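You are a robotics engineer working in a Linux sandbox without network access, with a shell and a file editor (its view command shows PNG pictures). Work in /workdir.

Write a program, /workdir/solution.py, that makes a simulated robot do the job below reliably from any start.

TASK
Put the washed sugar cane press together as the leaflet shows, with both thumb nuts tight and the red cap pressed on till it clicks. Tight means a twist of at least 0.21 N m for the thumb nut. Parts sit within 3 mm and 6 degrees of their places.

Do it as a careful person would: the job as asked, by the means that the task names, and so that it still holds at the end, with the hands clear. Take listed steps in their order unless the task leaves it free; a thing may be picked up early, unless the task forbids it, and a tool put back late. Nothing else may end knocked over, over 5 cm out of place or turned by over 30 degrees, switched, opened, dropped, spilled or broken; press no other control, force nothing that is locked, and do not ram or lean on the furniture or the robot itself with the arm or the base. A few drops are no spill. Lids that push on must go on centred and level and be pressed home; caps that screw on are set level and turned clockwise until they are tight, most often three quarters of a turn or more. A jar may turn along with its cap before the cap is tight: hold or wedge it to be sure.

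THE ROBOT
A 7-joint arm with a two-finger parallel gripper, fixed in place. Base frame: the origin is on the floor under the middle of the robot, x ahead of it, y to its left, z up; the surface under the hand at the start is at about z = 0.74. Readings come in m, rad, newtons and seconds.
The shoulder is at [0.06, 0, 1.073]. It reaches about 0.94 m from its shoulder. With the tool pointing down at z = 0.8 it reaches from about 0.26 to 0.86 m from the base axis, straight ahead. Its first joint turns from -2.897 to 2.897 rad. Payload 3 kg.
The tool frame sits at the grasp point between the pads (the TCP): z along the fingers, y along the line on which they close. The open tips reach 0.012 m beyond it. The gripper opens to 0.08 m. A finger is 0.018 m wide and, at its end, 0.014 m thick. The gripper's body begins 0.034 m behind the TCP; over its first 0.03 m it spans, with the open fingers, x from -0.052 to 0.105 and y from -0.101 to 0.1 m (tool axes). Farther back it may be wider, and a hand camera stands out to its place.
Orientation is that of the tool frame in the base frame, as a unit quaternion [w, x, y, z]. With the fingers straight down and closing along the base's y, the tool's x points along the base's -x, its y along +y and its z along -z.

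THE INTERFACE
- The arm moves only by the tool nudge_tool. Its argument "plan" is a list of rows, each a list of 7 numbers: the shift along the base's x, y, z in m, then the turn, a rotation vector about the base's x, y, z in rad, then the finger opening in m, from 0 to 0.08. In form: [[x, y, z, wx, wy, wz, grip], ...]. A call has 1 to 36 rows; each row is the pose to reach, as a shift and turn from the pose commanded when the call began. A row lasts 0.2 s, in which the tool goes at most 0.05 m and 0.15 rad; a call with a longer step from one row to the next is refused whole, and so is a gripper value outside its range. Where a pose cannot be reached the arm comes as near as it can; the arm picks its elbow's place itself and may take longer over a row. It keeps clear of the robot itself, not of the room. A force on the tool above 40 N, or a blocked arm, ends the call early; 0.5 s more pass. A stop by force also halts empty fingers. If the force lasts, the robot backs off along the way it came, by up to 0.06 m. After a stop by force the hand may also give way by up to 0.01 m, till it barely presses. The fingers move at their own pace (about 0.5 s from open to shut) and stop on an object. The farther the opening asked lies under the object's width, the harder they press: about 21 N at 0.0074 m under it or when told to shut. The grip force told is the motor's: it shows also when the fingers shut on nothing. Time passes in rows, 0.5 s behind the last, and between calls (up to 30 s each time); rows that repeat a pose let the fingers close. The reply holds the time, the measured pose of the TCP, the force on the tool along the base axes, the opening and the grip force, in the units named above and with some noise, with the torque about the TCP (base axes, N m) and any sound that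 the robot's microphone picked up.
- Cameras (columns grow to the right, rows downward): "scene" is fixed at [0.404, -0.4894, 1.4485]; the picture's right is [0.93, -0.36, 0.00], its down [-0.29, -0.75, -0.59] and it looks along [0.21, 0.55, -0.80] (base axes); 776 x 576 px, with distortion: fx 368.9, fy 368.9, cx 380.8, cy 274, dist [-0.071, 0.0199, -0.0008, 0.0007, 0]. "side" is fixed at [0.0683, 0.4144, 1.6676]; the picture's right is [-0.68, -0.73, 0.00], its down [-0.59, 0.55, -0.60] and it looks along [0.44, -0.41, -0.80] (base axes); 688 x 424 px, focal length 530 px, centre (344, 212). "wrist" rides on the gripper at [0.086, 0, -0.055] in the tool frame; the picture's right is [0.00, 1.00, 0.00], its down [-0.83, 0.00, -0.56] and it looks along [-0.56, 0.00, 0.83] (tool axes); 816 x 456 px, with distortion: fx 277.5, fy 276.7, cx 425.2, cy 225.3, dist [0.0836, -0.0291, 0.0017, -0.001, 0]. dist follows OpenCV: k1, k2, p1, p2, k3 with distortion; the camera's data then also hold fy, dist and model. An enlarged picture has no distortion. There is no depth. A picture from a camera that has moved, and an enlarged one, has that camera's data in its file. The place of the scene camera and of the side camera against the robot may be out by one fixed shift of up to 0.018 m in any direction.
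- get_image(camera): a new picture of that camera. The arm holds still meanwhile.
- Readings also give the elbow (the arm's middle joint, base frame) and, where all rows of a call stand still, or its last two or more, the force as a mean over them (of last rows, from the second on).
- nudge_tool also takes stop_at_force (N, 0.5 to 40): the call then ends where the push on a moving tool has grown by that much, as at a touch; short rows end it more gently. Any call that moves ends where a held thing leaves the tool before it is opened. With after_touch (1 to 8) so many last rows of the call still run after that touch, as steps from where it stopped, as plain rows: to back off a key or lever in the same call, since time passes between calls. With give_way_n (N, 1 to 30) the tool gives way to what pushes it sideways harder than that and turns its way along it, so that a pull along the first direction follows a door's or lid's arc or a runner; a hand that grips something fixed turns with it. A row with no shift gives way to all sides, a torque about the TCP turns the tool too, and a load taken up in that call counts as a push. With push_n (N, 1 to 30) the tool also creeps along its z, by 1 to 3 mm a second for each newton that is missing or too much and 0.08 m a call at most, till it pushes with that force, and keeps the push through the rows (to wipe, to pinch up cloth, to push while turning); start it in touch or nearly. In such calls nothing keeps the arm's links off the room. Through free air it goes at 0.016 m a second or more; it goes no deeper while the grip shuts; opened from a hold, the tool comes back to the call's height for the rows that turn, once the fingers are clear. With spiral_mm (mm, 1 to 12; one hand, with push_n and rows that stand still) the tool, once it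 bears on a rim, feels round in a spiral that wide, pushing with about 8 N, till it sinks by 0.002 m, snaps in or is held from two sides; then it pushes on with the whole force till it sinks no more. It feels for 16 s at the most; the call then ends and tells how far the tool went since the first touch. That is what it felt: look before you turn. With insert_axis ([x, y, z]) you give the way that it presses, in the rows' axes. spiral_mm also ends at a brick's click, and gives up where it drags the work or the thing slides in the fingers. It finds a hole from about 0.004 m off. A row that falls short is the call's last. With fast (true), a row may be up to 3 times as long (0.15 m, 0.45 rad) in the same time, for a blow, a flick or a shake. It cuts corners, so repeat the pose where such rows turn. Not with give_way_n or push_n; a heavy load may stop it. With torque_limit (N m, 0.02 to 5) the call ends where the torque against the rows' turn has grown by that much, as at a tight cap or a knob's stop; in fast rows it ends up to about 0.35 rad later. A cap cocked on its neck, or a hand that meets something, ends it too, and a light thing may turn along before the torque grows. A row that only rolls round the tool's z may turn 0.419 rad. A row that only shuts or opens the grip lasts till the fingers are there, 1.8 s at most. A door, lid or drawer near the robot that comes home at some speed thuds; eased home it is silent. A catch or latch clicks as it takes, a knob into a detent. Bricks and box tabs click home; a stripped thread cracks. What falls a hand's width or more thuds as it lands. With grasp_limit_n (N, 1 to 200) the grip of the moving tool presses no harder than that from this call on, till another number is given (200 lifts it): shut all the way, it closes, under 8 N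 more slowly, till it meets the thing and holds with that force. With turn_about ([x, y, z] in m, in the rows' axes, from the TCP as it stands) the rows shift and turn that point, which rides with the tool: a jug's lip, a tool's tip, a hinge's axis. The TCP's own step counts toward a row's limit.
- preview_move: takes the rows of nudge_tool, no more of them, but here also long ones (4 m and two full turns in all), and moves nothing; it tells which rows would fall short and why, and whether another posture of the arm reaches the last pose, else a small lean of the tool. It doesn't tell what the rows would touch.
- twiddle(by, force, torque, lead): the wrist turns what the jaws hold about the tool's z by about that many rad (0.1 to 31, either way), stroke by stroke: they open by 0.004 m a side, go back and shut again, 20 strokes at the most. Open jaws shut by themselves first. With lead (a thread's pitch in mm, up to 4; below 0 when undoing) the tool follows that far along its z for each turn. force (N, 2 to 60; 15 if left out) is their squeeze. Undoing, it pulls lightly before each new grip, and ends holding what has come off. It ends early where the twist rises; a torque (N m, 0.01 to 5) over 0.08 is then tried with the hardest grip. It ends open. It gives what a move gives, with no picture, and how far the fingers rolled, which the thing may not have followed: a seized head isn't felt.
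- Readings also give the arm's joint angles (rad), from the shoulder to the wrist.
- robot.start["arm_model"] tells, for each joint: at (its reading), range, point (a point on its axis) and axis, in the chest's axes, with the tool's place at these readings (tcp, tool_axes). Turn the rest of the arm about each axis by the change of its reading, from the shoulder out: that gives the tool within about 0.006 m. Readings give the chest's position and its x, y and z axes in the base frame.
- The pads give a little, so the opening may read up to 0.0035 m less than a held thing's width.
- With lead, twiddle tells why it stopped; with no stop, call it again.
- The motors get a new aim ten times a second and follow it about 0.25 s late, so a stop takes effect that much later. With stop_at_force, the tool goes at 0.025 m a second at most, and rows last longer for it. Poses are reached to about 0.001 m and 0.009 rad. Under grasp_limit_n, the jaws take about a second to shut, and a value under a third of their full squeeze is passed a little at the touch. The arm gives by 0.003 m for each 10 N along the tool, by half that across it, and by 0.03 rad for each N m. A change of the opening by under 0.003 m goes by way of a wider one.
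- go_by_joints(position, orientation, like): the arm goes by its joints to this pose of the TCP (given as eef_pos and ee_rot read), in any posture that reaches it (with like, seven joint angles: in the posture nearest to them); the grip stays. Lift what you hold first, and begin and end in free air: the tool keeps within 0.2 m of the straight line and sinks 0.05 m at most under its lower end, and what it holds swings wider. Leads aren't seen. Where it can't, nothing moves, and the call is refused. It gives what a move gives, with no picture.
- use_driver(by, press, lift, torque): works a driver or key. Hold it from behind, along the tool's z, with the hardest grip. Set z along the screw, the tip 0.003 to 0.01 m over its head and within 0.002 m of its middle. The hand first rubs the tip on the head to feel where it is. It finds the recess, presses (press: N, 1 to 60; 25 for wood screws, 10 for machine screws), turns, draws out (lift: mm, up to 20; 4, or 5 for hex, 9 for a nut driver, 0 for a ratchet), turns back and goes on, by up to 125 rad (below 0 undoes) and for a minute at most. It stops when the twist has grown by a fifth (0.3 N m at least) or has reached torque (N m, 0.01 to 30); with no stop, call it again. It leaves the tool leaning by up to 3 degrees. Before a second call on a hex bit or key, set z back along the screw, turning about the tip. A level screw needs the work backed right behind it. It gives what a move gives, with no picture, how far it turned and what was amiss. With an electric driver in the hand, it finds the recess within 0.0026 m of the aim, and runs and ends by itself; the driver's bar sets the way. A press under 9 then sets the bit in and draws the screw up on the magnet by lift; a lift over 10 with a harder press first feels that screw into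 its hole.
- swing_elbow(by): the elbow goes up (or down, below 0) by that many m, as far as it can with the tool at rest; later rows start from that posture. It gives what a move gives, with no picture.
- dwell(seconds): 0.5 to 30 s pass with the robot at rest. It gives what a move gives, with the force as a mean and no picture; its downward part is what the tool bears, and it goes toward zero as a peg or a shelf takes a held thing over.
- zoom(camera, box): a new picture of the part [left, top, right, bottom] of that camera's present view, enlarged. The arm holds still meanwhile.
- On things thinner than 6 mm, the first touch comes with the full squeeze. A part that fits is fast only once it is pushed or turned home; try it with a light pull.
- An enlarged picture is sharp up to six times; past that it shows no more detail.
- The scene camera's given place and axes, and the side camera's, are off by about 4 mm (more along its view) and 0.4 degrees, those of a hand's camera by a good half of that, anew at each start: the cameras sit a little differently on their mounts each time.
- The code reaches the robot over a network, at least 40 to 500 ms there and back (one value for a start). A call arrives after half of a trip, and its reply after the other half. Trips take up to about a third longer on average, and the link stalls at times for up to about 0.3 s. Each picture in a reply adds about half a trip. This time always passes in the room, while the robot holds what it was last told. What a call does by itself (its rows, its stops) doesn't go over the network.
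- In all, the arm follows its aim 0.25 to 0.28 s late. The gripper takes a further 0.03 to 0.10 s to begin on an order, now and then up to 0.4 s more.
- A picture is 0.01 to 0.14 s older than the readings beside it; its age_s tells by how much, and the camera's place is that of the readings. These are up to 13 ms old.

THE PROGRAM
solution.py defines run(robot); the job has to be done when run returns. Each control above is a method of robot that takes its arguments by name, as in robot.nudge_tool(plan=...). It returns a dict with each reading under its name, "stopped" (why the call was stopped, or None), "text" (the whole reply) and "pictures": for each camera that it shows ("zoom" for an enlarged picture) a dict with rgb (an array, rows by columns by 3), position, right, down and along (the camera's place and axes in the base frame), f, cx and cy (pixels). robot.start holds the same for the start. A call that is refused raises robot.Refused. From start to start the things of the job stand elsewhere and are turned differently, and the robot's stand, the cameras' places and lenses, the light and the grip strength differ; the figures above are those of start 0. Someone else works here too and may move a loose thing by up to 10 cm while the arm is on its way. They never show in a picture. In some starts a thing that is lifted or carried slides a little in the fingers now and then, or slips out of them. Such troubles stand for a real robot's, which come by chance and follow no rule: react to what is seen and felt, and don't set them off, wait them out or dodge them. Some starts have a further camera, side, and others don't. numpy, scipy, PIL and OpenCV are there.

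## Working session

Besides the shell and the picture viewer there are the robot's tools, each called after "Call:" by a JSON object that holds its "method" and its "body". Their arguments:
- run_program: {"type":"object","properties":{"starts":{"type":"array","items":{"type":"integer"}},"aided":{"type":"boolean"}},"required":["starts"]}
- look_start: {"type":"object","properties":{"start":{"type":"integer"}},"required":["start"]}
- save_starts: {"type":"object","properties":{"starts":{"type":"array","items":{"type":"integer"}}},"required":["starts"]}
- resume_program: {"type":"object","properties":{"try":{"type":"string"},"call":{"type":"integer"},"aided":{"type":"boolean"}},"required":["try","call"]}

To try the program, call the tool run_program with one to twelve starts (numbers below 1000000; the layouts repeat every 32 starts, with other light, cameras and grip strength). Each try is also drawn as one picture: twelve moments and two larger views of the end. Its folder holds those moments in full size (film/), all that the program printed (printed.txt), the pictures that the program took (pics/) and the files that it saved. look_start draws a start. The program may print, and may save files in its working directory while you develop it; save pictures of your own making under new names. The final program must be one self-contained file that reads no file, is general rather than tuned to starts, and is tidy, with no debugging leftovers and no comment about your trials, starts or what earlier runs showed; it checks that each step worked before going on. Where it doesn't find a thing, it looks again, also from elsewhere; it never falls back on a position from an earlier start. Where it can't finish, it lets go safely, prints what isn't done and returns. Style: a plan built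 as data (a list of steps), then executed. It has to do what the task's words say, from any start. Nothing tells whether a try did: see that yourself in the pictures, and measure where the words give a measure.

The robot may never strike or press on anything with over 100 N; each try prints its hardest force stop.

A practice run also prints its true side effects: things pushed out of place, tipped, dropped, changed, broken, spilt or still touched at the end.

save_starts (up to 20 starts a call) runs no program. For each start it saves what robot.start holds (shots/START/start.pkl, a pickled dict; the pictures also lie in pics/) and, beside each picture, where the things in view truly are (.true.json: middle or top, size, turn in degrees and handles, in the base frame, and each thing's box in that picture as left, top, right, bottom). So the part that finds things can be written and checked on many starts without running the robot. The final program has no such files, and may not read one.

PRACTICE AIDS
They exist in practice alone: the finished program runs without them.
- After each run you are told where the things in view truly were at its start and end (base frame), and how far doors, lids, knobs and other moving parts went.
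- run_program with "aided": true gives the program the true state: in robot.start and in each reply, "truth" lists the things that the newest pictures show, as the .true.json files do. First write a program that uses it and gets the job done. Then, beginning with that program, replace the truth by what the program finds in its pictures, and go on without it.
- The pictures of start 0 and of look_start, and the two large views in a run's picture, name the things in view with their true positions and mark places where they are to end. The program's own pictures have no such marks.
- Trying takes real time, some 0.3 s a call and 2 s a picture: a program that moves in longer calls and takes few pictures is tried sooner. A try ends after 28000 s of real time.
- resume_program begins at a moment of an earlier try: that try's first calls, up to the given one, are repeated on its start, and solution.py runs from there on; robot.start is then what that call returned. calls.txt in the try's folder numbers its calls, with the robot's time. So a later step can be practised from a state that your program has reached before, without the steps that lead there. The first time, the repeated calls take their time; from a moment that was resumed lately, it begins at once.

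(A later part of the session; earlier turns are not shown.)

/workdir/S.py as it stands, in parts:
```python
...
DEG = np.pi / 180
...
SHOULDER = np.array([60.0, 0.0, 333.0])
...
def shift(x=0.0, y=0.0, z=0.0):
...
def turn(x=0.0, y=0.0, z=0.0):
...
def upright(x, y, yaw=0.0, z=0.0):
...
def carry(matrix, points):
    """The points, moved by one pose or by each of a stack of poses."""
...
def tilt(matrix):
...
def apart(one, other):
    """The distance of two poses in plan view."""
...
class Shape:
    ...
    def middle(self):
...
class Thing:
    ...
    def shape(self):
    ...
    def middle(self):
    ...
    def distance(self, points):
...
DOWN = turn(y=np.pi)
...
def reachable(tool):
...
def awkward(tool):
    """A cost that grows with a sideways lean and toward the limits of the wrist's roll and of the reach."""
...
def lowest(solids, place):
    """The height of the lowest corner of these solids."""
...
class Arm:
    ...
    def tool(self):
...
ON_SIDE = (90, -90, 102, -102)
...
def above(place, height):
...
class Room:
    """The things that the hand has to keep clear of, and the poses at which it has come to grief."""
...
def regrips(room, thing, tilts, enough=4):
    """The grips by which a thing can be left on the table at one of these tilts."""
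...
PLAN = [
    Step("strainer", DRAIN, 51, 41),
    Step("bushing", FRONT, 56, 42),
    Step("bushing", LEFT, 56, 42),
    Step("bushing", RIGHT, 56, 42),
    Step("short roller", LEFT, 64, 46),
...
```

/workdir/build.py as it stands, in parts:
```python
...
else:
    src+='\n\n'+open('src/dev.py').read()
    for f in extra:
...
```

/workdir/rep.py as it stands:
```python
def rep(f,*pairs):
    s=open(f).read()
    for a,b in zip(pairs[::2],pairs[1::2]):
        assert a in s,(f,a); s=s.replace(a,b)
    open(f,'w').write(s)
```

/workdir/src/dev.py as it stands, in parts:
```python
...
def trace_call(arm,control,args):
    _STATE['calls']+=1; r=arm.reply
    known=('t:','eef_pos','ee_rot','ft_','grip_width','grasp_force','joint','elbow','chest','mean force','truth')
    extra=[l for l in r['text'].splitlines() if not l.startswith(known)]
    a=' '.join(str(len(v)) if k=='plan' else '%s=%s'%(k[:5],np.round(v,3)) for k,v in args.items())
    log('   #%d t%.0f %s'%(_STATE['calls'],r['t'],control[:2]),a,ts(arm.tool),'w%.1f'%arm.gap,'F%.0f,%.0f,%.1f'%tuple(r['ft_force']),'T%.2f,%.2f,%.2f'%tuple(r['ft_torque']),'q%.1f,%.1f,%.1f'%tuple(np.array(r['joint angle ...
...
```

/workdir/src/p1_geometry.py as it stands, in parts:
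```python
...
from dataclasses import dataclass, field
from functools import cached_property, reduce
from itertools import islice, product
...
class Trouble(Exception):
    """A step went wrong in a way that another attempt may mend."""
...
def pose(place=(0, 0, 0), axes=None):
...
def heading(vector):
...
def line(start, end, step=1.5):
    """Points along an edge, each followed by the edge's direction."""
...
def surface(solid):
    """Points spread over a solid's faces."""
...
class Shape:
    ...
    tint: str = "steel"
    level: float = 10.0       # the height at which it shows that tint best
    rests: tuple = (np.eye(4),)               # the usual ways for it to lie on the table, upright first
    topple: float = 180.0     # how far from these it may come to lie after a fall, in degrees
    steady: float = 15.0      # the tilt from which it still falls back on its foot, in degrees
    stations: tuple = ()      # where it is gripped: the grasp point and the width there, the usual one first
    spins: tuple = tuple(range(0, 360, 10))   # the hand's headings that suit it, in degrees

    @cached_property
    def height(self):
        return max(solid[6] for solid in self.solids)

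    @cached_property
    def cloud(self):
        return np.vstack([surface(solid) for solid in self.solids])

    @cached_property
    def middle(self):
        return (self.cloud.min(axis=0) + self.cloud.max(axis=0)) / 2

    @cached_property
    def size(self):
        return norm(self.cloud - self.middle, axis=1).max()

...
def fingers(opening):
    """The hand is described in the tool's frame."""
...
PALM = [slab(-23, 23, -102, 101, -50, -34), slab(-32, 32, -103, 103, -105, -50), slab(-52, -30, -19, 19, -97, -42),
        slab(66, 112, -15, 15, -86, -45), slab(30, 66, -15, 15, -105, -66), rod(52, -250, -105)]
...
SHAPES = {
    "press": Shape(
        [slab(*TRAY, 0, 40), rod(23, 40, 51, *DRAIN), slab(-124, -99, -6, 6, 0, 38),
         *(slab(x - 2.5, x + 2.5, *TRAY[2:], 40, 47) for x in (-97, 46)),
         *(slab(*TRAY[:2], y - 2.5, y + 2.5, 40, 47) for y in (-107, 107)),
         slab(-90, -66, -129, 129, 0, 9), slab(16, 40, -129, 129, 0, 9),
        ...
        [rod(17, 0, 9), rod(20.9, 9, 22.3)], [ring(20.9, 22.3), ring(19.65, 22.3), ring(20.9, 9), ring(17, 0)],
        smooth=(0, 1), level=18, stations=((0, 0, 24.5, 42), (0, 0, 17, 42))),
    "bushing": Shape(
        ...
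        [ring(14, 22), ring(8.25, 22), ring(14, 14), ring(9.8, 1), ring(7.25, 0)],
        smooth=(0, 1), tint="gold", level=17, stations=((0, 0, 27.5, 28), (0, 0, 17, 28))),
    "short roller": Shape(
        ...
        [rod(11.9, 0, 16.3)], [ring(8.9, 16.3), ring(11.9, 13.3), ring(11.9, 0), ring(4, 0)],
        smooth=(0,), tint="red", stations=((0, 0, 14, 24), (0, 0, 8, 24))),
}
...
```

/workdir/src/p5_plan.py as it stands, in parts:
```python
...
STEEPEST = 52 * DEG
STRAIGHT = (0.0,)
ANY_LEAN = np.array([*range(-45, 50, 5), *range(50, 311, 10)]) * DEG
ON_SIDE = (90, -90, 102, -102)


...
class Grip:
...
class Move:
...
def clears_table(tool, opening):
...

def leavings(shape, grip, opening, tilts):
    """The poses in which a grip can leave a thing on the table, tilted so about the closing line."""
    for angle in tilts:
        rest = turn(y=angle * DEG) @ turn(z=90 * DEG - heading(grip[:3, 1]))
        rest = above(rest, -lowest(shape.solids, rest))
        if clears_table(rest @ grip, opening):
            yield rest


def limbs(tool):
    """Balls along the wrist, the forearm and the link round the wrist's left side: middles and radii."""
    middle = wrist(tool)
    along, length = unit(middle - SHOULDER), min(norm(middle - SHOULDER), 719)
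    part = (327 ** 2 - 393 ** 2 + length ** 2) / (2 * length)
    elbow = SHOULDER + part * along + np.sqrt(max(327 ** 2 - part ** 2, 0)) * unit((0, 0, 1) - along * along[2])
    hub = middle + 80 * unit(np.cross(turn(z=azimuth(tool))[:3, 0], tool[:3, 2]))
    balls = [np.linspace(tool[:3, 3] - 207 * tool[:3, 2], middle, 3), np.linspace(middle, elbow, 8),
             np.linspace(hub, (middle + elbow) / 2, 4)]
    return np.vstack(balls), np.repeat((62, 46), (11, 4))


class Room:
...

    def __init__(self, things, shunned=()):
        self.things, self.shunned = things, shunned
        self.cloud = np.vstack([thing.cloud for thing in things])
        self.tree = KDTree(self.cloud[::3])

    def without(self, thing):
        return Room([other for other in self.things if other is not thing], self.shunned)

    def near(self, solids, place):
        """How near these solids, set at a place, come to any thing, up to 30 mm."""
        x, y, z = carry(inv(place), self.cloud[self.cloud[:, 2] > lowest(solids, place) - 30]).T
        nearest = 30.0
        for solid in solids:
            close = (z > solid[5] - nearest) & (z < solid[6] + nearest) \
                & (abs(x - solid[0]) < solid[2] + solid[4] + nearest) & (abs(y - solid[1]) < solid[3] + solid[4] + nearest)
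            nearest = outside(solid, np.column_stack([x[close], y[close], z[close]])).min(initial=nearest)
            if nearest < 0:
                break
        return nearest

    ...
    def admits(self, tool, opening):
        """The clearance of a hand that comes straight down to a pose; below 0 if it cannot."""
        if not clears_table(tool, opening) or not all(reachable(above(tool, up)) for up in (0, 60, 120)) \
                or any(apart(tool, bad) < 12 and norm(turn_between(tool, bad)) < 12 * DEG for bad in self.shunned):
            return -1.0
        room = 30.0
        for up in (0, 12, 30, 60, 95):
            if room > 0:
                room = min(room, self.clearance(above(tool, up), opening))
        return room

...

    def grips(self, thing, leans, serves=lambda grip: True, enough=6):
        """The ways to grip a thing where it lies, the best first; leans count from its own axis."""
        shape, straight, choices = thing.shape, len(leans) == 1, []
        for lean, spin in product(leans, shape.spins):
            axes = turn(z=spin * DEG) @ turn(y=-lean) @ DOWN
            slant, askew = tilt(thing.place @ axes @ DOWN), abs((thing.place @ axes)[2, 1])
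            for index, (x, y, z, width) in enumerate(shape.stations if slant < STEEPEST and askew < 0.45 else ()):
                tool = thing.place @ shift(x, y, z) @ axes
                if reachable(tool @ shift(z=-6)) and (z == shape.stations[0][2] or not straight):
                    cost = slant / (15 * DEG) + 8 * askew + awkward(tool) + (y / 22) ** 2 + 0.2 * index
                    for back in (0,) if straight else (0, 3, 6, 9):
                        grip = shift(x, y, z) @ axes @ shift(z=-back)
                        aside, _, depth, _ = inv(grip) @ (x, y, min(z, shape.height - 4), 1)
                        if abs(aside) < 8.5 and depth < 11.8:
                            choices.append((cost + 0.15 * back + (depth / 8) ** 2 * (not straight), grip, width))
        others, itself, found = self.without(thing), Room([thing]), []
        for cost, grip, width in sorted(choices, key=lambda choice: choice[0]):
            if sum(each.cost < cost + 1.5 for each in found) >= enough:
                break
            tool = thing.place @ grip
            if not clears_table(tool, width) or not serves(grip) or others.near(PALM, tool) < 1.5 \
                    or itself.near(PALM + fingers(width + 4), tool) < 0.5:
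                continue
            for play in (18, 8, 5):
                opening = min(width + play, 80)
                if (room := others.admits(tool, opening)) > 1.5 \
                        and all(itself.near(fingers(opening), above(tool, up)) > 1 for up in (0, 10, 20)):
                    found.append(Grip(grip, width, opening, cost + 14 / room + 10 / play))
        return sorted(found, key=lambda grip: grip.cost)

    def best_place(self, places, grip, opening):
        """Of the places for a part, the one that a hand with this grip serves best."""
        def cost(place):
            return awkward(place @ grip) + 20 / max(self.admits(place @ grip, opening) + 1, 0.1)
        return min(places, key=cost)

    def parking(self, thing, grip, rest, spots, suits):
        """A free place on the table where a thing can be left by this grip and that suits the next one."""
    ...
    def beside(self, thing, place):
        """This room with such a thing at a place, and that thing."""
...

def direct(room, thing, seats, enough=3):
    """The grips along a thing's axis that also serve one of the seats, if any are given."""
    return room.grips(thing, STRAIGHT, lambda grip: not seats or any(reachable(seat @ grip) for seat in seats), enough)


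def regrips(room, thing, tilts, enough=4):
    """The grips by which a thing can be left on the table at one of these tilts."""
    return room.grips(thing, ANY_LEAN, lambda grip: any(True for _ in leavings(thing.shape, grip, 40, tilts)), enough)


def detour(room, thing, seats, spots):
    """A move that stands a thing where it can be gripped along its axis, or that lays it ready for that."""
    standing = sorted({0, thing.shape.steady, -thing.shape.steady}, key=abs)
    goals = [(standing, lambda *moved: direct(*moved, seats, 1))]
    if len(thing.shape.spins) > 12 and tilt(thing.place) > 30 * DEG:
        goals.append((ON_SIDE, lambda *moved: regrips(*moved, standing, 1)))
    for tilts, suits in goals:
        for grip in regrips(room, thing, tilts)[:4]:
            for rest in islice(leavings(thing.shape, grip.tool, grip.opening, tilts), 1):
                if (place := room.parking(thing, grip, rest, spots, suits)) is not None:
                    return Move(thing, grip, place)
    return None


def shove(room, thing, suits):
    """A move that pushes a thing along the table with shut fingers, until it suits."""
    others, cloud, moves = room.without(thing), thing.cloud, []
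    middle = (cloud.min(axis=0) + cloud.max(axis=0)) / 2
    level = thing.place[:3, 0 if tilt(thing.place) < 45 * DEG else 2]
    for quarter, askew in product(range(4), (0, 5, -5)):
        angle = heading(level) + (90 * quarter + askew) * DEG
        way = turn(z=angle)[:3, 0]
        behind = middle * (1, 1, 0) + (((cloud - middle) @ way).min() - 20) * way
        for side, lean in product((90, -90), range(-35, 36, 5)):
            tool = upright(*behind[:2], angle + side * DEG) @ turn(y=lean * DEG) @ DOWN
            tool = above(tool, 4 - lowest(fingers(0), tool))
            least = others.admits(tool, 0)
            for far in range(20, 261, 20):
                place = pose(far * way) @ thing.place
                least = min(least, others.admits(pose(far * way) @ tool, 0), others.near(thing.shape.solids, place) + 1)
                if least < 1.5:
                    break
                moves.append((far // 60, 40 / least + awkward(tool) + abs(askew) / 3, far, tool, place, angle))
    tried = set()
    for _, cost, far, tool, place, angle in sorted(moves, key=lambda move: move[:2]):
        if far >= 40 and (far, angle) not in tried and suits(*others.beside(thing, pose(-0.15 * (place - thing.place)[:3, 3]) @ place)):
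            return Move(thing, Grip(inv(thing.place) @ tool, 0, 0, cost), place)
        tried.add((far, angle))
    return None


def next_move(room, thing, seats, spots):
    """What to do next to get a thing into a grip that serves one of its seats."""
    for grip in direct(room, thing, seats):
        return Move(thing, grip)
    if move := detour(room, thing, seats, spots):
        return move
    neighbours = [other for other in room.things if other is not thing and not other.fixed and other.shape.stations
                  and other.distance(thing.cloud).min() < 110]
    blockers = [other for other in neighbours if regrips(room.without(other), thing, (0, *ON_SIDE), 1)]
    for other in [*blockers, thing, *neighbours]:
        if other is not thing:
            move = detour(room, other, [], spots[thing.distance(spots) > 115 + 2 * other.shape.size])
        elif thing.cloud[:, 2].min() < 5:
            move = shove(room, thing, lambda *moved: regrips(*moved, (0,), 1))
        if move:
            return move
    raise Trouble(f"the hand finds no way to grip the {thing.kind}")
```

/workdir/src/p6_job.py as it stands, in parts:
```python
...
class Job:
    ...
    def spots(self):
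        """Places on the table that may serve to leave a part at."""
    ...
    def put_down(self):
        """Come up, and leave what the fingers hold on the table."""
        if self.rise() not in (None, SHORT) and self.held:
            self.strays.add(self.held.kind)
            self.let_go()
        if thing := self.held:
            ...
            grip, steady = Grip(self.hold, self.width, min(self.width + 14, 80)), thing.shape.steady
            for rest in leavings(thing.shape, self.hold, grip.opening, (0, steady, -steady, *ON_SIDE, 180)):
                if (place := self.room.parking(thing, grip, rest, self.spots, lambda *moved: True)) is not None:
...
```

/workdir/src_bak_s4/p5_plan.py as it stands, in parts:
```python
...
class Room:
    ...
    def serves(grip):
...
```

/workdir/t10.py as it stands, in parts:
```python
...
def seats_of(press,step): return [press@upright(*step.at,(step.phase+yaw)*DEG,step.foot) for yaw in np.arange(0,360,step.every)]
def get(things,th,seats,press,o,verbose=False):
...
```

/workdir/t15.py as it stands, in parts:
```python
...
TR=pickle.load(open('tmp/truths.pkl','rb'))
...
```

```bash
cd /workdir && python3 - <<'E'
from rep import rep
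rep('src/dev.py',"'mean force','truth')","'mean force','truth','stops so far')")
E
grep -n " tw \|TROUBLE\|STEP [89]\|STEP 10\|hunt\|check" runs/017_start40/log.txt | sed -n '/STEP 8/,/STEP 10/p' | cut -c1-250; grep -h " tw " runs/015_*/log.txt | awk '{print $2,$8,$9,$10,$12,$15,$(NF-9),$(NF-8),$(NF-7),$(NF-6),$(NF-5),$(NF-4),$(NF-3),$(NF-2),$(NF-1),$NF}' | cut -c1-150 | head -24
```

```text
283:STEP 8 nut (0.0, 88.0) after call 211 real 585
325:   #239 t522 tw by=31 force=15 torqu=0.3 lead=1.25 (660.2 -31.8 151.1 roll 222.3 lean 0.5,0.1) w43.0 F0,-0,-0.5 T-0.02,0.02,-0.03 q0.6,-0.7,2.1 fingers rolled: 18.151 | strokes: 7
326:   #240 t581 tw by=31 force=15 torqu=0.3 lead=1.25 (659.4 -31.7 148.9 roll 221.6 lean 0.6,-0.3) w42.1 F0,-0,0.1 T0.01,-0.01,0.03 q0.7,-0.7,2.1 fingers rolled: 15.708 | strokes: 6
327:   #241 t642 tw by=31 force=15 torqu=0.3 lead=1.25 (659.8 -31.7 148.6 roll -85.0 lean -0.1,-0.1) w41.6 F0,-1,-0.5 T-0.01,0.02,0.02 q0.3,-0.3,1.4 fingers rolled: 11.641 | strokes: 6
328:   #242 t704 tw by=31 force=15 torqu=0.3 lead=1.25 (659.2 -31.8 151.9 roll -31.3 lean 0.3,0.1) w41.7 F0,0,0.6 T-0.04,-0.01,0.01 q0.2,-0.2,0.5 fingers rolled: 12.671 | strokes: 6
329:   #243 t778 tw by=31 force=15 torqu=0.3 lead=1.25 (659.5 -32.3 152.3 roll -87.9 lean -0.0,-0.0) w41.3 F0,-1,0.5 T0.01,0.02,0.04 q0.2,-0.3,1.4 fingers rolled: 13.544 | strokes: 9
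330:   #244 t843 tw by=31 force=15 torqu=0.3 lead=1.25 (659.1 -31.6 153.0 roll -31.3 lean -0.6,-0.7) w41.3 F0,0,0.8 T-0.03,-0.01,-0.01 q0.2,-0.2,0.5 fingers rolled: 11.572 | strokes: 7
333:TROUBLE the nut did not come tight
342:  hunt6 nut 0.80 (659.6 -32.1 132.7 yaw -0.8 tilt 3.4) nut 0.79 (659.4 -32.2 132.9 yaw -0.7 tilt 2.6)
367:   #278 t973 tw by=31 force=15 torqu=0.3 lead=1.25 (660.1 -31.1 148.4 roll 221.4 lean -0.9,-3.3) w42.6 F0,1,-0.4 T0.00,-0.02,-0.01 q0.7,-0.8,2.1 fingers rolled: 15.184 | strokes: 6
368:   #279 t1042 tw by=31 force=15 torqu=0.3 lead=1.25 (656.9 -34.6 151.1 roll 221.5 lean -0.7,-2.9) w43.1 F-0,0,0.6 T0.01,0.00,0.02 q0.7,-0.8,2.1 fingers rolled: 15.708 | strokes: 6
369:   #280 t1100 tw by=31 force=15 torqu=0.3 lead=1.25 (659.1 -31.5 153.4 roll -62.9 lean -1.1,-2.1) w42.6 F0,1,0.5 T0.02,0.00,0.04 q0.4,-0.5,0.9 fingers rolled: 11.153 | strokes: 6 | stopped: the twist at the wrist rose to the torque asked for
373:  fit30 check 0.89 d [0.93, 0.04, -1.37] rot [0.2, 0.3, -0.0] 
374:STEP 9 nut (0.0, -88.0) after call 283 real 1267
381:  hunt7 nut 0.72 (627.3 -624.4 -0.6 yaw -0.0 tilt 2.5) nut 0.72 (627.3 -624.4 -0.6 yaw -0.0 tilt 2.5)
401:  hunt8 nut 0.69 (490.2 -541.5 -0.6 yaw -0.1 tilt 3.0) nut 0.69 (490.2 -541.5 -0.6 yaw -0.1 tilt 3.0)
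410:TROUBLE the nut slipped out of the fingers
419:  hunt9 nut 0.06 (656.4 -49.3 152.3 yaw 3.1 tilt 50.5) nut -0.03 (653.9 -48.6 155.0 yaw 3.3 tilt 51.5)
437:  hunt10 nut 0.69 (487.8 -539.5 -0.1 yaw -0.0 tilt 4.4) nut 0.69 (487.6 -539.6 0.1 yaw -1.1 tilt 4.1)
453:   #356 t1317 tw by=31 force=15 torqu=0.3 lead=1.25 (659.5 -206.7 150.8 roll -132.3 lean 0.5,-0.4) w42.5 F0,-1,-0.6 T-0.02,-0.02,0.02 q0.1,-0.5,2.1 fingers rolled: 17.104 | strokes: 6
454:   #357 t1376 tw by=31 force=15 torqu=0.3 lead=1.25 (659.8 -207.5 148.5 roll -132.8 lean 0.1,-0.9) w42.9 F-1,0,-0.5 T-0.03,0.02,0.00 q0.1,-0.5,2.1 fingers rolled: 15.708 | strokes: 6
455:   #358 t1448 tw by=31 force=15 torqu=0.3 lead=1.25 (659.7 -208.0 147.8 roll -23.3 lean -0.4,-1.0) w41.5 F0,0,0.1 T0.01,0.00,0.02 q-0.2,-0.2,0.3 fingers rolled: 13.771 | strokes: 7
456:   #359 t1524 tw by=31 force=15 torqu=0.3 lead=1.25 (659.6 -208.2 148.2 roll -55.3 lean -0.9,-0.7) w41.5 F-0,0,0.3 T0.02,-0.01,-0.05 q-0.1,-0.3,0.9 fingers rolled: 16.266 | strokes: 8 | stopped: the twist at the wrist rose to the torque asked for
460:  fit33 check 0.92 d [0.02, -0.98, -1.11] rot [0.8, 0.1, 0.0] 
461:STEP 10 gear (-16.1, 0.0) after call 362 real 1698
t664 (609.6 68.3 152.9 -98.2 w43.0 w43.0 F0,-0,0.1 T0.02,0.01,0.01 q0.1,-0.0,1.7 fingers rolled: 17.279 | strokes: 7
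t723 (609.6 68.6 150.2 -108.9 w42.0 w42.0 F0,-0,-0.3 T0.01,0.02,0.01 q0.3,-0.2,1.8 fingers rolled: 15.882 | strokes: 6
t771 (609.8 68.6 150.3 -6.5 w42.1 twist at the wrist rose to the torque asked for
t888 (609.2 -107.6 150.8 220.2 w41.7 w41.7 F0,1,-1.2 T-0.04,0.00,0.02 q0.7,-0.9,2.1 fingers rolled: 20.944 | strokes: 7
t949 (610.5 -106.8 147.8 219.5 w42.0 w42.0 F0,-0,-0.5 T0.01,0.00,0.01 q0.7,-0.9,2.1 fingers rolled: 15.708 | strokes: 6
t1010 (609.8 -108.1 148.8 -69.4 w42.1 twist at the wrist rose to the torque asked for
t418 (418.8 444.9 151.0 -107.4 w41.9 w41.9 F-1,-0,0.0 T0.00,0.01,0.03 q0.8,0.1,1.9 fingers rolled: 17.977 | strokes: 7
t481 (418.8 444.5 148.3 -99.0 w42.0 w42.0 F0,-1,-0.5 T0.01,0.03,0.01 q0.8,0.1,1.8 fingers rolled: 15.533 | strokes: 6
t530 (418.9 444.3 146.7 38.1 w41.5 twist at the wrist rose to the torque asked for
t620 (543.6 319.6 149.2 220.3 w43.0 w43.0 F-0,0,0.6 T-0.02,0.01,0.02 q1.4,-0.8,2.1 fingers rolled: 18.5 | strokes: 7
t684 (543.5 319.9 146.4 -130.9 w41.8 w41.8 F-0,-1,0.4 T-0.01,-0.03,0.03 q1.1,-0.5,2.1 fingers rolled: 15.533 | strokes: 6
t757 (543.4 320.2 145.8 -62.6 w41.7 twist at the wrist rose to the torque asked for
t607 (418.2 375.2 150.0 218.7 w42.5 w42.5 F-0,0,0.9 T-0.02,0.01,0.02 q1.9,-1.0,2.1 fingers rolled: 18.151 | strokes: 7
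t670 (417.4 374.1 146.8 218.6 w42.6 w42.6 F0,-0,0.2 T0.01,-0.02,0.00 q1.8,-1.0,2.1 fingers rolled: 15.708 | strokes: 6
t720 (418.6 374.2 147.6 -59.5 w41.6 twist at the wrist rose to the torque asked for
t808 (542.8 249.8 152.0 -134.2 w41.8 w41.8 F0,0,0.2 T-0.01,0.00,-0.03 q1.2,-0.8,2.1 fingers rolled: 19.199 | strokes: 7
t870 (542.7 249.6 148.0 -135.0 w41.8 w41.8 F-1,-0,-0.5 T0.01,0.00,0.00 q1.2,-0.8,2.1 fingers rolled: 15.708 | strokes: 6
t905 (543.5 250.0 147.3 -9.8 w41.6 twist at the wrist rose to the torque asked for
t559 (419.2 445.3 152.3 222.7 w42.8 w42.8 F-0,1,-0.6 T-0.03,0.02,-0.03 q1.7,-0.8,2.1 fingers rolled: 18.151 | strokes: 7
t621 (419.7 444.2 149.9 222.4 w42.1 w42.1 F0,-0,-0.4 T0.04,0.01,-0.03 q1.7,-0.8,2.1 fingers rolled: 15.708 | strokes: 6
t656 (419.7 444.7 149.5 -33.8 w41.3 twist at the wrist rose to the torque asked for
t772 (543.9 320.0 150.1 219.7 w41.6 w41.6 F0,0,0.5 T-0.01,0.00,0.00 q1.4,-0.8,2.1 fingers rolled: 18.5 | strokes: 7
t832 (544.0 320.1 146.7 -130.7 w41.6 w41.6 F-1,-0,-0.3 T0.00,0.00,-0.04 q1.1,-0.5,2.1 fingers rolled: 15.533 | strokes: 6
t889 (543.9 320.0 146.9 32.3 w41.5 twist at the wrist rose to the torque asked for
```

```bash
cd /workdir && grep -n twiddle runs/017_start40/calls.txt | head -4 | cut -c1-250; for d in runs/015_* runs/017_*; do echo -n "$d: "; grep " tw " $d/log.txt | sed -E 's/.*\(([-0-9.]+) ([-0-9.]+) ([-0-9.]+) roll.*rolled: ([0-9.]+) \| strokes: ([0-9]+)(.*)/\3,\4,\5\6/; s/ \| stopped: the twist at the wrist rose to the torque asked for/ OK;/' | tr '\n' ' ' | cut -c1-260; echo; done; sed -n 395,412p runs/017_start40/log.txt | cut -c1-200
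```

```text
239:239 521.5 s twiddle
240:240 580.8 s twiddle
241:241 641.6 s twiddle
242:242 704.4 s twiddle
runs/015_start0: 152.9,17.279,7 150.2,15.882,6 150.3,7.313,5 OK; 150.8,20.944,7 147.8,15.708,6 148.8,11.31,6 OK; 

runs/015_start1: 151.0,17.977,7 148.3,15.533,6 146.7,6.894,5 OK; 149.2,18.5,7 146.4,15.533,6 145.8,14.504,7 OK; 

runs/015_start10: 150.0,18.151,7 146.8,15.708,6 147.6,7.871,5 OK; 152.0,19.199,7 148.0,15.708,6 147.3,3.927,4 OK; 

runs/015_start11: 
runs/015_start12: 152.3,18.151,7 149.9,15.708,6 149.5,4.398,4 OK; 150.1,18.5,7 146.7,15.533,6 146.9,6.545,6 OK; 

runs/015_start14: 150.7,17.802,7 149.0,15.533,6 147.8,7.679,5 OK; 150.6,18.151,7 147.2,15.708,6 147.0,6.912,5 OK; 

runs/015_start15: 152.1,17.628,7 149.0,15.708,6 148.7,7.732,5 OK; 150.5,20.071,7 148.2,15.708,6 148.2,7.103,5 OK; 

runs/015_start2: 151.0,19.199,7 146.8,15.708,6 146.3,3.665,4 OK; 150.6,17.104,6 146.4,15.708,6 146.9,13.177,7 OK; 

runs/015_start3: 150.5,19.722,7 147.9,16.232,6 148.1,2.269,3 OK; 150.0,19.897,7 148.4,15.708,6 149.2,7.034,5 OK; 

runs/015_start5: 151.2,17.802,7 148.9,15.708,6 149.0,9.442,7 151.9,13.526,7 OK; 150.7,17.628,7 147.9,15.708,6 147.8,5.027,4 OK; 

runs/015_start7: 150.4,18.85,7 147.5,15.708,6 146.9,4.119,4 OK; 153.0,18.675,7 151.8,15.708,6 151.8,3.334,4 OK; 

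runs/015_start9: 150.9,18.675,7 148.1,15.708,6 147.3,6.353,5 OK; 150.9,19.373,7 147.4,15.533,6 147.6,7.243,5 OK; 

runs/017_start32: 
runs/017_start33: 151.0,17.628,7 147.5,15.708,6 146.5,5.69,4 OK; 152.2,19.897,7 150.2,15.708,6 150.5,5.079,4 OK; 

runs/017_start36: 
runs/017_start37: 
runs/017_start38: 
runs/017_start40: 151.1,18.151,7 148.9,15.708,6 148.6,11.641,6 151.9,12.671,6 152.3,13.544,9 153.0,11.572,7 148.4,15.184,6 151.1,15.708,6 153.4,11.153,6 OK; 150.8,17.104,6 148.5,15.708,6 147.8,13.771,7 148.2,16.266,8 OK; 

runs/017_start43: 
runs/017_start45: 
   #301 t1135 nu 2 (491.1 -541.7 17.9 roll 11.5 lean 3.1,-14.5) w40.1 F1,1,0.5 T0.03,-0.01,0.02 q-0.8,-0.1,-0.5 
   #302 t1136 nu 3 (490.9 -541.6 52.4 roll 11.5 lean 3.1,-14.5) w40.1 F-0,-0,-0.4 T0.02,0.00,-0.06 q-0.8,-0.1,-0.5 
   #303 t1141 nu 19 (484.1 -551.9 146.4 roll -59.0 lean 1.5,0.9) w79.9 F-0,-0,0.3 T-0.02,-0.01,-0.01 q-0.6,-0.5,0.8 
   #305 t1145 nu 18 (500.2 -543.9 145.7 roll 29.3 lean -0.8,1.7) w79.9 F0,-0,0.1 T0.00,0.00,0.00 q-0.7,-0.2,-0.6 
   skew [-0.19, -0.23, 0.12]
   #307 t1149 nu 18 (493.1 -528.2 146.1 roll 119.0 lean -1.6,-0.8) w79.9 F0,0,-1.0 T0.03,-0.02,0.03 q-0.9,0.1,-2.0 
  hunt8 nut 0.69 (490.2 -541.5 -0.6 yaw -0.1 tilt 3.0) nut 0.69 (490.2 -541.5 -0.6 yaw -0.1 tilt 3.0)
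 grip nut (490.3 -542.2 13.4 roll -28.5 lean -0.9,-1.7) [0.0, 0.0, 14.0] 46 1.76 (488.7 -539.6 0.0 yaw 40.0 tilt 0.0)
   #309 t1157 nu 26 (490.4 -542.5 145.4 roll -28.6 lean -1.0,-1.8) w46.1 F0,0,1.2 T-0.01,0.02,0.01 q-0.6,-0.4,0.3 
   #310 t1159 nu 5 (491.2 -541.4 28.5 roll -28.7 lean -1.0,-1.8) w46.1 F0,-0,0.1 T-0.01,0.01,0.01 q-0.6,-0.3,0.3 
   #311 t1160 nu 2 (489.9 -542.8 28.9 roll -28.6 lean -1.0,-1.8) w46.1 F-1,0,0.6 T0.00,0.00,-0.02 q-0.6,-0.3,0.3 
   #312 t1161 nu 4 stop_=6 (489.6 -542.8 12.6 roll -28.5 lean -1.0,-1.8) w46.1 F0,-0,-0.4 T0.00,0.04,0.00 q-0.6,-0.3,0.3 
   #313 t1162 nu 3 (489.7 -542.7 12.5 roll -28.6 lean -1.0,-1.8) w26.7 F-0,-0,-0.6 T-0.01,-0.01,-0.01 q-0.6,-0.3,0.3 
   #314 t1166 nu 12 (488.9 -540.1 57.3 roll 5.7 lean 0.8,-4.8) w0.2 F-0,1,-1.0 T-0.04,0.00,0.00 q-0.7,-0.2,-0.3 
DROP nut 6 12 [-170.05, -420.1, 44.17]
TROUBLE the nut slipped out of the fingers
   skew [-0.23, -0.13, 0.32]
   #317 t1168 nu 4 (489.1 -540.1 209.5 roll 5.7 lean 0.7,-4.7) w0.2 F0,1,-0.9 T0.03,0.01,0.00 q-0.7,-0.2,-0.2 
```

```bash
cd /workdir && grep -B3 -H "left the tool" runs/01[3457]_*/log.txt | grep -v "skew\|askew\|^--" | sed 's/runs.//; s/.log.txt//; s/F[-0-9].*q[-0-9.,]*//' | cut -c1-170; cat t8.py t15.py | cut -c1-240
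```

```text
015_start15-   #62 t151 nu 5 (571.8 -331.6 38.1 roll 33.3 lean -0.1,-0.1) w46.1  
015_start15-   #63 t152 nu 3 stop_=6 (572.1 -331.1 27.6 roll 33.2 lean -0.1,-0.1) w46.1  
015_start15-   #64 t154 nu 3 (572.0 -331.0 27.5 roll 33.2 lean -0.2,-0.1) w26.8  
015_start15:   #65 t157 nu 16 (617.0 -89.4 169.1 roll 65.6 lean 0.1,-0.2) w0.0  heard: thud | stopped in row 13: the held thing left the tool
015_start9-   #50 t132 nu 2 (764.0 -180.3 38.1 roll 104.4 lean 0.3,-0.0) w46.0  
015_start9-   #51 t133 nu 3 stop_=6 (765.0 -180.0 26.5 roll 104.4 lean 0.3,-0.0) w46.0  
015_start9-   #52 t135 nu 3 (764.8 -179.9 26.9 roll 104.4 lean 0.3,-0.0) w26.7  
015_start9:   #53 t137 nu 15 (753.9 -150.6 173.2 roll 94.7 lean 0.3,-0.2) w0.0  stopped in row 7: the held thing left the tool
017_start43-   #264 t640 nu 3 stop_=6 (562.7 398.8 17.2 roll -78.4 lean 0.1,-0.1) w76.1  
017_start43-   #265 t642 nu 3 (562.6 398.8 17.6 roll -78.4 lean 0.1,-0.1) w57.8  
017_start43:   #266 t645 nu 27 (545.4 394.4 190.6 roll -58.0 lean 0.3,-0.5) w0.1  stopped in row 9: the held thing left the tool
017_start45-   #60 t143 nu 3 stop_=6 (422.4 -348.5 27.0 roll 43.3 lean -0.1,0.1) w45.8  
017_start45-   #61 t145 nu 3 (422.4 -348.5 27.1 roll 43.3 lean -0.1,0.1) w27.0  
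017_start45:   #62 t148 nu 18 (523.6 -106.9 171.0 roll -6.5 lean -0.1,-0.0) w0.0  stopped in row 12: the held thing left the tool
from t3 import *
import sys,S
from lay import layout
ALL={'leaflet':1,'carton':1,'holder':1,'plate':1,'crank':1,'gear':3,'cap':1,'bushing':3,'nut':2,'short roller':2,'long roller':1,'strainer':1}
KIND.update({'roller holder':'holder','paper cup carton':'carton'})
def true_things(L):
    out=[]
    for t in L:
        k,T=true_pose(t)
        if k=='leaflet': T=T@turn(z=np.pi/2)@shift(-96.5)@SHAPES[k].rests[0]
        elif k in('holder','carton'): T=T@turn(z=np.pi/2)
        elif t['tilt']>20: T=T@turn(z=-np.pi/2)@shift(-SHAPES[k].height/2,0,22.3)@turn(y=np.pi/2)
        out.append(Thing(k,T))
    return out
def mid(t): c=t.cloud; return (c.max(0)+c.min(0))/2
if __name__=='__main__':
  for s in map(int,sys.argv[1:]):
    d=load(glob.glob(f'runs/*_start{s}/data.pkl')[0]); t=time.time(); OFFERS.clear()
    F=Chart(d['press'],BENCH,d['views']).search(ALL,[Thing('press',d['press'],True)]); t=time.time()-t
    pickle.dump([(f.kind,f.place) for f in F],open(f'tmp/found{s}.pkl','wb'))
    o=[];good=[]
    for T in true_things(d['truth']):
        c=[(norm((mid(f)-mid(T))[:2]),f) for f in F if f.kind==T.kind]
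        if not c: o.append('MISSING '+T.kind); continue
        e,f=min(c,key=lambda x:x[0]); of=[o_ for o_,_ in OFFERS if any(x is f for _,x in o_)][0]; good.append(of); m=[x[0] for x in of if x[1] is f][0]
        dy=np.degrees(wrap(heading(f.place[:3,1])-heading(T.place[:3,1]),f.shape.period or (2*np.pi if tilt(T.place)>1 else 1e-9)))
        if e>3.5 or (m<0.6 and f.kind!='gear') or abs(dy)>4: o.append('%s e%.1f y%.0f m%s'%(T.kind,e,dy,[round(float(x[0]),2) for x in of]))
    junk=sorted([(round(float(max(x[0] for x in of)),2),of[0][1].kind) for of,fr in OFFERS if fr and not any(of is g for g in good) and of[0][1].kind not in('carton','leaflet')])[-2:]
    print(s,'t%.0f'%t,'; '.join(o),'| junk',junk)
from t10 import *
import pickle
def truths():
    out={}
    for s in (0,1,2,3,5,7,9,10,11,12,14,15):
        d=load(glob.glob(f'runs/*_start{s}/data.pkl')[0]); out[s]=(d['press'],[(t.kind,t.place) for t in true_things(d['truth'])])
    pickle.dump(out,open('tmp/truths.pkl','wb'))
if not os.path.exists('tmp/truths.pkl'): truths()
TR=pickle.load(open('tmp/truths.pkl','rb'))
def rand(seed,gap=18):
    rng=np.random.default_rng(seed); press,T=TR[list(TR)[seed%12]]
    things=[Thing('press',press,True)]+[Thing(k,p) for k,p in T if k in FURNISHINGS]
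    for k,p in sorted(T,key=lambda t:-SHAPES[t[0]].size):
        if k in FURNISHINGS: continue
        while True:
            rest=SHAPES[k].rests[1] if 'roller' in k and rng.random()<0.15 else np.eye(4)
            t=Thing(k,press@upright(rng.uniform(-235,170),rng.uniform(-480,480),rng.uniform(0,6.28))@rest)
            c=t.cloud; q=carry(inv(press),c)
            if 290<norm((mid(t)-SHOULDER)[:2])<885 and q[:,0].min()>-248 and min(o.distance(c*(1,1,0)+(0,0,4)).min() for o in things)>gap: things.append(t); break
    return things[1:],press
if __name__=='__main__':
    for seed in range(int(sys.argv[1]),int(sys.argv[2])): sim(*rand(seed),seed)
```

```bash
cd /workdir && cat > t17.py <<'E'
# fallen-part solvability: python3 t17.py where kinds n0 n1     (where: tray|table)
from t15 import *
RESTS={'bushing':(0,180,90,73),'strainer':(0,180,80),'nut':(0,90),'cap':(0,180,90),'gear':(0,),'short roller':(90,),'long roller':(90,),'crank':(0,1,2),'plate':(0,)}
def scene(seed,kind,where):
    rng=np.random.default_rng(seed); press,T=TR[list(TR)[seed%12]]
    things=[Thing('press',press,True)]+[Thing(k,p) for k,p in T]
    idx=rng.choice([i for i,s in enumerate(PLAN) if s.kind==kind])
    for step in PLAN[:idx+1]:
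        th=min((t for t in things if t.kind==step.kind and not t.fixed),key=lambda t:apart(t.place,press))
        if step is not PLAN[idx]: th.place=seats_of(press,step)[0]; th.fixed=True
    r=RESTS[kind][seed//12%len(RESTS[kind])] if where=='cycle' else rng.choice(RESTS[kind])
    for _ in range(5000):
        rest=th.shape.rests[r] if kind=='crank' else turn(y=r*DEG)
        rest=above(rest,-lowest(th.shape.solids,rest)); m=carry(rest,th.shape.middle[None])[0]; rest=shift(-m[0],-m[1])@rest
        x,y,z=(rng.uniform(-95,44),rng.uniform(-105,105),40.3) if where=='tray' else (rng.uniform(-200,130),rng.uniform(-260,260),0)
        th.place=press@upright(x,y,rng.uniform(0,6.28),z)@rest
        if min(o.distance(th.cloud).min() for o in things if o is not th)>0.05 and 300<norm((th.middle-SHOULDER)[:2])<850: return things,th,press,PLAN[idx],(round(x),round(y),r)
if __name__=='__main__':
  for kind in sys.argv[2].replace('_',' ').split(','):
    ok=n=0; t0=time.time(); bad=[]
    for seed in range(int(sys.argv[3]),int(sys.argv[4])):
        sc=scene(seed,kind,sys.argv[1])
        if not sc: continue
        things,th,press,step,info=sc; o=[]; g=get(things,th,seats_of(press,step),press,o,True); n+=1; ok+=g is not None
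        if g is None or len(sys.argv)>5: bad.append('%d:%s%s'%(seed,str(info).replace(' ','').replace('np.int64',''),''.join(x[0] if x[0].isupper() else 'm' if 'STUCK' not in x else '' for x in o)))
    print(kind,'%d/%d'%(ok,n),'t%.0f'%((time.time()-t0)/max(n,1)),*bad,flush=True)
E
export OMP_NUM_THREADS=1 OPENBLAS_NUM_THREADS=1; python3 build.py lib; (timeout 550 python3 t17.py table bushing,strainer,nut,cap 0 16 > tmp/a.txt 2>&1 &  timeout 550 python3 t17.py tray bushing,strainer 0 24 > tmp/b.txt 2>&1; wait); cat tmp/a.txt tmp/b.txt
```

```text
bushing 13/16 t11 2:(-14,-182,(180))BB 8:(-77,-204,(180))BBB 12:(112,-162,(180))B
strainer 12/16 t19 1:(114,-185,(180))BB 6:(-183,182,(180))BBB 9:(103,-246,(180))BBBB 12:(112,-162,(180))B
nut 13/16 t1 5:(67,8,(90)) 6:(126,69,(90))B 15:(69,-81,(90))
bushing 11/24 t4 0:(25,9,(90))BB 2:(-54,66,(180))BB 5:(17,3,(73))B 6:(-47,-27,(90))B 8:(-43,-83,(180)) 12:(-46,-57,(180))BB 14:(-45,43,(73))BB 18:(-51,50,(180))B 19:(-52,46,(180))BBB 20:(-31,-79,(180)) 21:(-68,36,(73))B 22:(-67,-86,(180))B 23:(-65,45,(90))B
strainer 17/24 t4 0:(-41,-77,(80))BB 1:(-59,53,(180))BB 6:(-57,83,(180))B 9:(-51,43,(180))B 12:(-46,-57,(180))BB 16:(-42,57,(180))B 19:(-52,46,(180))BBB
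```

```bash
cd /workdir
python3 -c "import mujoco" 2>&1 | tail -1; ps aux | grep t17 | head
```

```text
agent     5809  0.0  0.0   4320  2684 ?        S    07:35   0:00 grep t17
```

```bash
cd /workdir && cat > tmp/q.py <<'E'
from t17 import *
for kind,where,seed in (('bushing','table',2),('bushing','table',8),('bushing','table',12),('bushing','table',3),('strainer','table',1),('strainer','table',6),('nut','table',5),('nut','table',15)):
    things,th,press,step,info=scene(seed,kind,where); room=Room(things)
    alone=Room([things[0],th])
    st=sorted({0, th.shape.steady, -th.shape.steady}, key=abs)
    print(kind,info,'r%d'%norm((th.middle-SHOULDER)[:2]),'stand',len(regrips(room,th,st)),'side',len(regrips(room,th,ON_SIDE)),'alone',len(regrips(alone,th,st)),len(regrips(alone,th,ON_SIDE)),'any',len(regrips(room,th,(tilt(th.place)/DEG,-tilt(th.place)/DEG))),[(round(g.cost,1),g.tool[:3,3].round().tolist(),round(tilt(th.place@g.tool@DOWN)/DEG)) for g in regrips(alone,th,ON_SIDE)[:2]])
E
export OMP_NUM_THREADS=1 OPENBLAS_NUM_THREADS=1; PYTHONPATH=. python3 tmp/q.py
```

```text
Traceback (most recent call last):
  File "/workdir/tmp/q.py", line 1, in <module>
    from t17 import *
  File "/workdir/t17.py", line 2, in <module>
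    from t15 import *
  File "/workdir/t15.py", line 1, in <module>
    from t10 import *
  File "/workdir/t10.py", line 1, in <module>
    from t8 import *
  File "/workdir/t8.py", line 1, in <module>
    from t3 import *
  File "/workdir/t3.py", line 1, in <module>
    from t2 import *
  File "/workdir/t2.py", line 1, in <module>
    from t1 import *
  File "/workdir/t1.py", line 1, in <module>
    from S import *
  File "/workdir/S.py", line 14, in <module>
    import cv2
ModuleNotFoundError: No module named 'cv2'
```

```bash
cd /workdir && export OMP_NUM_THREADS=1 OPENBLAS_NUM_THREADS=1; cp tmp/q.py q.py; python3 q.py
```

```text
bushing (-14, -182, np.int64(180)) r438 stand 0 side 0 alone 0 0 any 18 []
bushing (-77, -204, np.int64(180)) r474 stand 0 side 0 alone 0 0 any 24 []
bushing (112, -162, np.int64(180)) r685 stand 0 side 0 alone 0 0 any 44 []
bushing (-122, 157, np.int64(0)) r501 stand 321 side 0 alone 42 0 any 321 []
strainer (114, -185, np.int64(180)) r714 stand 0 side 0 alone 0 0 any 18 []
strainer (-183, 182, np.int64(180)) r493 stand 0 side 0 alone 0 0 any 21 []
nut (67, 8, np.int64(90)) r658 stand 0 side 0 alone 0 0 any 0 []
nut (69, -81, np.int64(90)) r704 stand 0 side 0 alone 0 9 any 0 [(np.float64(9.8), [-8.0, -3.0, 14.0], 20), (np.float64(12.7), [-8.0, -3.0, 6.0], 20)]
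```

```bash
cd /workdir && cp -r src src_bak_s6 && python3 - <<'E'
from rep import rep
rep('src/p1_geometry.py',
"stations=((0, 0, 24.5, 42), (0, 0, 17, 42))","stations=((0, 0, 24.5, 42), (0, 0, 17, 42), (0, 0, 11, 42))",
"stations=((0, 0, 27.5, 28), (0, 0, 17, 28))","stations=((0, 0, 27.5, 28), (0, 0, 17, 28), (0, 0, 3, 19.6))",
"stations=((0, 0, 14, 24), (0, 0, 8, 24))","stations=((0, 0, 14, 24), (0, 0, 8, 24), (0, 0, 3, 24))",
"from functools import cached_property, reduce","from functools import cache, cached_property, reduce",
'''    @cached_property
    def cloud(self):
        return np.vstack([surface(solid) for solid in self.solids])
''','''    @cached_property
    def round(self):
        return self.period < 1

    @cached_property
    def cloud(self):
        return np.vstack([surface(solid) for solid in self.solids])
''')
s=open('src/p5_plan.py').read()
a=s.index('def leavings'); b=s.index('def limbs')
s=s[:a]+'''@cache
def holds(kind, straight):
    """The ways to have a part between the pads; if straight, only those along its axis."""
    shape, found = SHAPES[kind], []
    for lean, spin in product((0,) if straight else LEANS, shape.spins):
        axes = turn(z=spin * DEG) @ turn(y=-lean * DEG) @ DOWN
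        for (index, (x, y, z, width)), back in product(enumerate(shape.stations), (0,) if straight else (0, 3, 6, 9)):
            tool = shift(x, y, z) @ axes @ shift(z=-back)
            aside, _, depth, _ = inv(tool) @ (x, y, min(z, shape.height - 4), 1)
            if z == shape.stations[0][2] if straight else abs(aside) < 8.5 and depth < 11.8:
                cost = (y / 22) ** 2 + 0.2 * index + (0 if straight else 0.15 * back + (depth / 8) ** 2)
                found.append(Grip(tool, width, width, cost))
    if shape.round and shape.height < 30 and not straight:
        for spin, side, back in product(shape.spins, (90, -90), (0, 5, 10, 14)):
            tool = upright(0, 0, spin * DEG, shape.height / 2) @ turn(x=side * DEG) @ shift(z=-back)
            found.append(Grip(tool, shape.height, shape.height, 0.2 * back))
    return found


def leavings(thing, grip, opening, tilts):
    """The poses in which a grip can leave a thing on the table, tilted so about the closing line."""
    for angle in tilts:
        if angle is AS_IT_LIES:
            rest = pose(axes=thing.place[:3, :3])
        elif abs(grip[2, 1]) < 0.5:
            rest = turn(y=angle * DEG) @ turn(z=90 * DEG - heading(grip[:3, 1]))
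        else:
            continue
        rest = above(rest, -lowest(thing.shape.solids, rest))
        rest = above(rest, 0 if angle == 0 else np.clip(1.5 - lowest(fingers(opening), rest @ grip), 0, 4))
        if clears_table(rest @ grip, opening):
            yield rest


'''+s[b:]
a=s.index('    def grips('); b=s.index('    def best_place')
s=s[:a]+'''    def grips(self, thing, straight, serves, enough):
        """The ways to grip a thing where it lies, the best first."""
        choices, others, itself, found = [], self.without(thing), Room([thing]), []
        for hold in holds(thing.kind, straight):
            tool = thing.place @ hold.tool
            slant, askew = np.arccos(np.clip(-tool[2, 2], -1, 1)), abs(tool[2, 1])
            if slant < STEEPEST and askew < 0.45 and clears_table(tool, hold.width) and reachable(tool):
                choices.append((hold.cost + slant / (15 * DEG) + 8 * askew + awkward(tool), tool, hold))
        for cost, tool, hold in sorted(choices, key=lambda choice: choice[0]):
            if sum(each.cost < cost + 1.5 for each in found) >= enough:
                break
            if not serves(hold.tool) or others.near(PALM, tool) < 1.5 \\
                    or itself.near(PALM + fingers(hold.width + 4), tool) < 0.5:
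                continue
            for play in (18, 8, 5):
                opening = min(hold.width + play, 80)
                if (room := others.admits(tool, opening)) > self.least \\
                        and all(itself.near(fingers(opening), above(tool, up)) > 1 for up in (0, 10, 20)):
                    found.append(Grip(hold.tool, hold.width, opening, cost + 14 / (room + 1.5 - self.least) + 10 / play))
        return sorted(found, key=lambda grip: grip.cost)

'''+s[b:]
a=s.index('def direct('); b=s.index('def shove(')
s=s[:a]+'''def direct(room, thing, seats, enough=3):
    """The grips along a thing's axis that also serve one of the seats, if any are given."""
    return room.grips(thing, True, lambda grip: not seats or any(reachable(seat @ grip) for seat in seats), enough)


def regrips(room, thing, tilts, enough=4):
    """The grips by which a thing can be left on the table at one of these tilts."""
    return room.grips(thing, False, lambda grip: any(True for _ in leavings(thing, grip, 40, tilts)), enough)


def stages(thing):
    """The tilts at which a thing may be left on its way to standing, the nearest to that first."""
    found = [sorted({0, thing.shape.steady, -thing.shape.steady}, key=abs)]
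    if tilt(thing.place) > 30 * DEG:
        found += [ON_SIDE] * thing.shape.round + [(AS_IT_LIES,)]
    return found


def detour(room, thing, seats, spots):
    """A move that stands a thing where it can be gripped along its axis, or that lays it ready for that."""
    earlier = []
    for tilts in stages(thing):
        def suits(*moved):
            return regrips(*moved, earlier, 1) if earlier else direct(*moved, seats, 1)

        for grip in regrips(room, thing, tilts)[:4]:
            for rest in islice(leavings(thing, grip.tool, grip.opening, tilts), 1):
                if (place := room.parking(thing, grip, rest, spots, suits)) is not None:
                    return Move(thing, grip, place)
        earlier += tilts
    return None


'''+s[b:]
a=s.index('def next_move(')
s=s[:a]+'''def make_way(room, thing, spots):
    """A move that takes a loose part out of the way of the hand."""
    def frees(parts):
        return regrips(room.without(*parts), thing, [tilt_ for tilts in stages(thing) for tilt_ in tilts], 1)

    neighbours = [other for other in room.things if other is not thing and not other.fixed and other.shape.stations
                  and other.distance(thing.cloud).min() < 110]
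    if neighbours and frees(neighbours):
        neighbours.sort(key=lambda other: (not frees([other]), other.distance(thing.cloud).min()))
        for other in neighbours:
            if move := detour(room, other, [], spots[thing.distance(spots) > 115 + 2 * other.shape.size]):
                return move
    return None


def next_move(room, thing, seats, spots):
    """What to do next to get a thing into a grip that serves one of its seats."""
    for grip in direct(room, thing, seats):
        return Move(thing, grip)
    if move := (detour(room, thing, seats, spots) or make_way(room, thing, spots) or shove(room, thing)
                or detour(Room(room.things, room.shunned, -0.5), thing, seats, spots)):
        return move
    raise Trouble(f"the hand finds no way to grip the {thing.kind}")
'''
open('src/p5_plan.py','w').write(s)
rep('src/p5_plan.py',
'''STRAIGHT = (0.0,)
ANY_LEAN = np.array([*range(-45, 50, 5), *range(50, 311, 10)]) * DEG
ON_SIDE = (90, -90, 102, -102)
''','''LEANS = (*range(-45, 50, 5), *range(50, 311, 10))    # of the hand against a part's axis, in degrees
ON_SIDE = (90, -90, 102, -102)
AS_IT_LIES = None
''',
'''    def __init__(self, things, shunned=()):
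        self.things, self.shunned = things, shunned
''','''    def __init__(self, things, shunned=(), least=1.5):
        self.things, self.shunned = things, shunned
        self.least = least    # the least clearance at which a grip is tried
''',
'''    def without(self, thing):
        return Room([other for other in self.things if other is not thing], self.shunned)''',
'''    def without(self, *things):
        return Room([other for other in self.things if other not in things], self.shunned, self.least)''',
'''            if room > 0:
                room = min(room, self.clearance''','''            if room > min(self.least, 0):
                room = min(room, self.clearance''',
'''            if nearest < 0:
                break''','''            if nearest < -1:
                break''',
'''def shove(room, thing, suits):
    """A move that pushes a thing along the table with shut fingers, until it suits."""
''','''def shove(room, thing):
    """A move that pushes a thing along the table with shut fingers, to where it can be gripped."""
''',
'''    for quarter, askew in product(range(4), (0, 5, -5)):''','''    for quarter, askew in product(range(4), (0, 5, -5)) if cloud[:, 2].min() < 5 else ():''',
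'''        if far >= 40 and (far, angle) not in tried and suits(*others.beside(thing, pose(-0.15 * (place - thing.place)[:3, 3]) @ place)):''',
'''        short = pose(-0.15 * (place - thing.place)[:3, 3]) @ place
        if far >= 40 and (far, angle) not in tried and regrips(*others.beside(thing, short), stages(thing)[0], 1):''')
rep('src/p6_job.py',"leavings(thing.shape, self.hold, grip.opening, (0, steady, -steady, *ON_SIDE, 180))","leavings(thing, self.hold, grip.opening, (0, steady, -steady, AS_IT_LIES, *ON_SIDE))")
E
export OMP_NUM_THREADS=1 OPENBLAS_NUM_THREADS=1; python3 build.py lib; (timeout 560 python3 t17.py table bushing,strainer,nut,cap 0 16 > tmp/a.txt 2>&1 &  timeout 560 python3 t17.py tray bushing,strainer 0 24 > tmp/b.txt 2>&1; wait); cat tmp/a.txt tmp/b.txt
```

```text
bushing 16/16 t2
strainer 16/16 t2
nut 15/16 t2 15:(69,-81,(90))
cap 15/16 t4 15:(69,-81,(90))
bushing 23/24 t5 5:(17,3,(73))
strainer 24/24 t4
```

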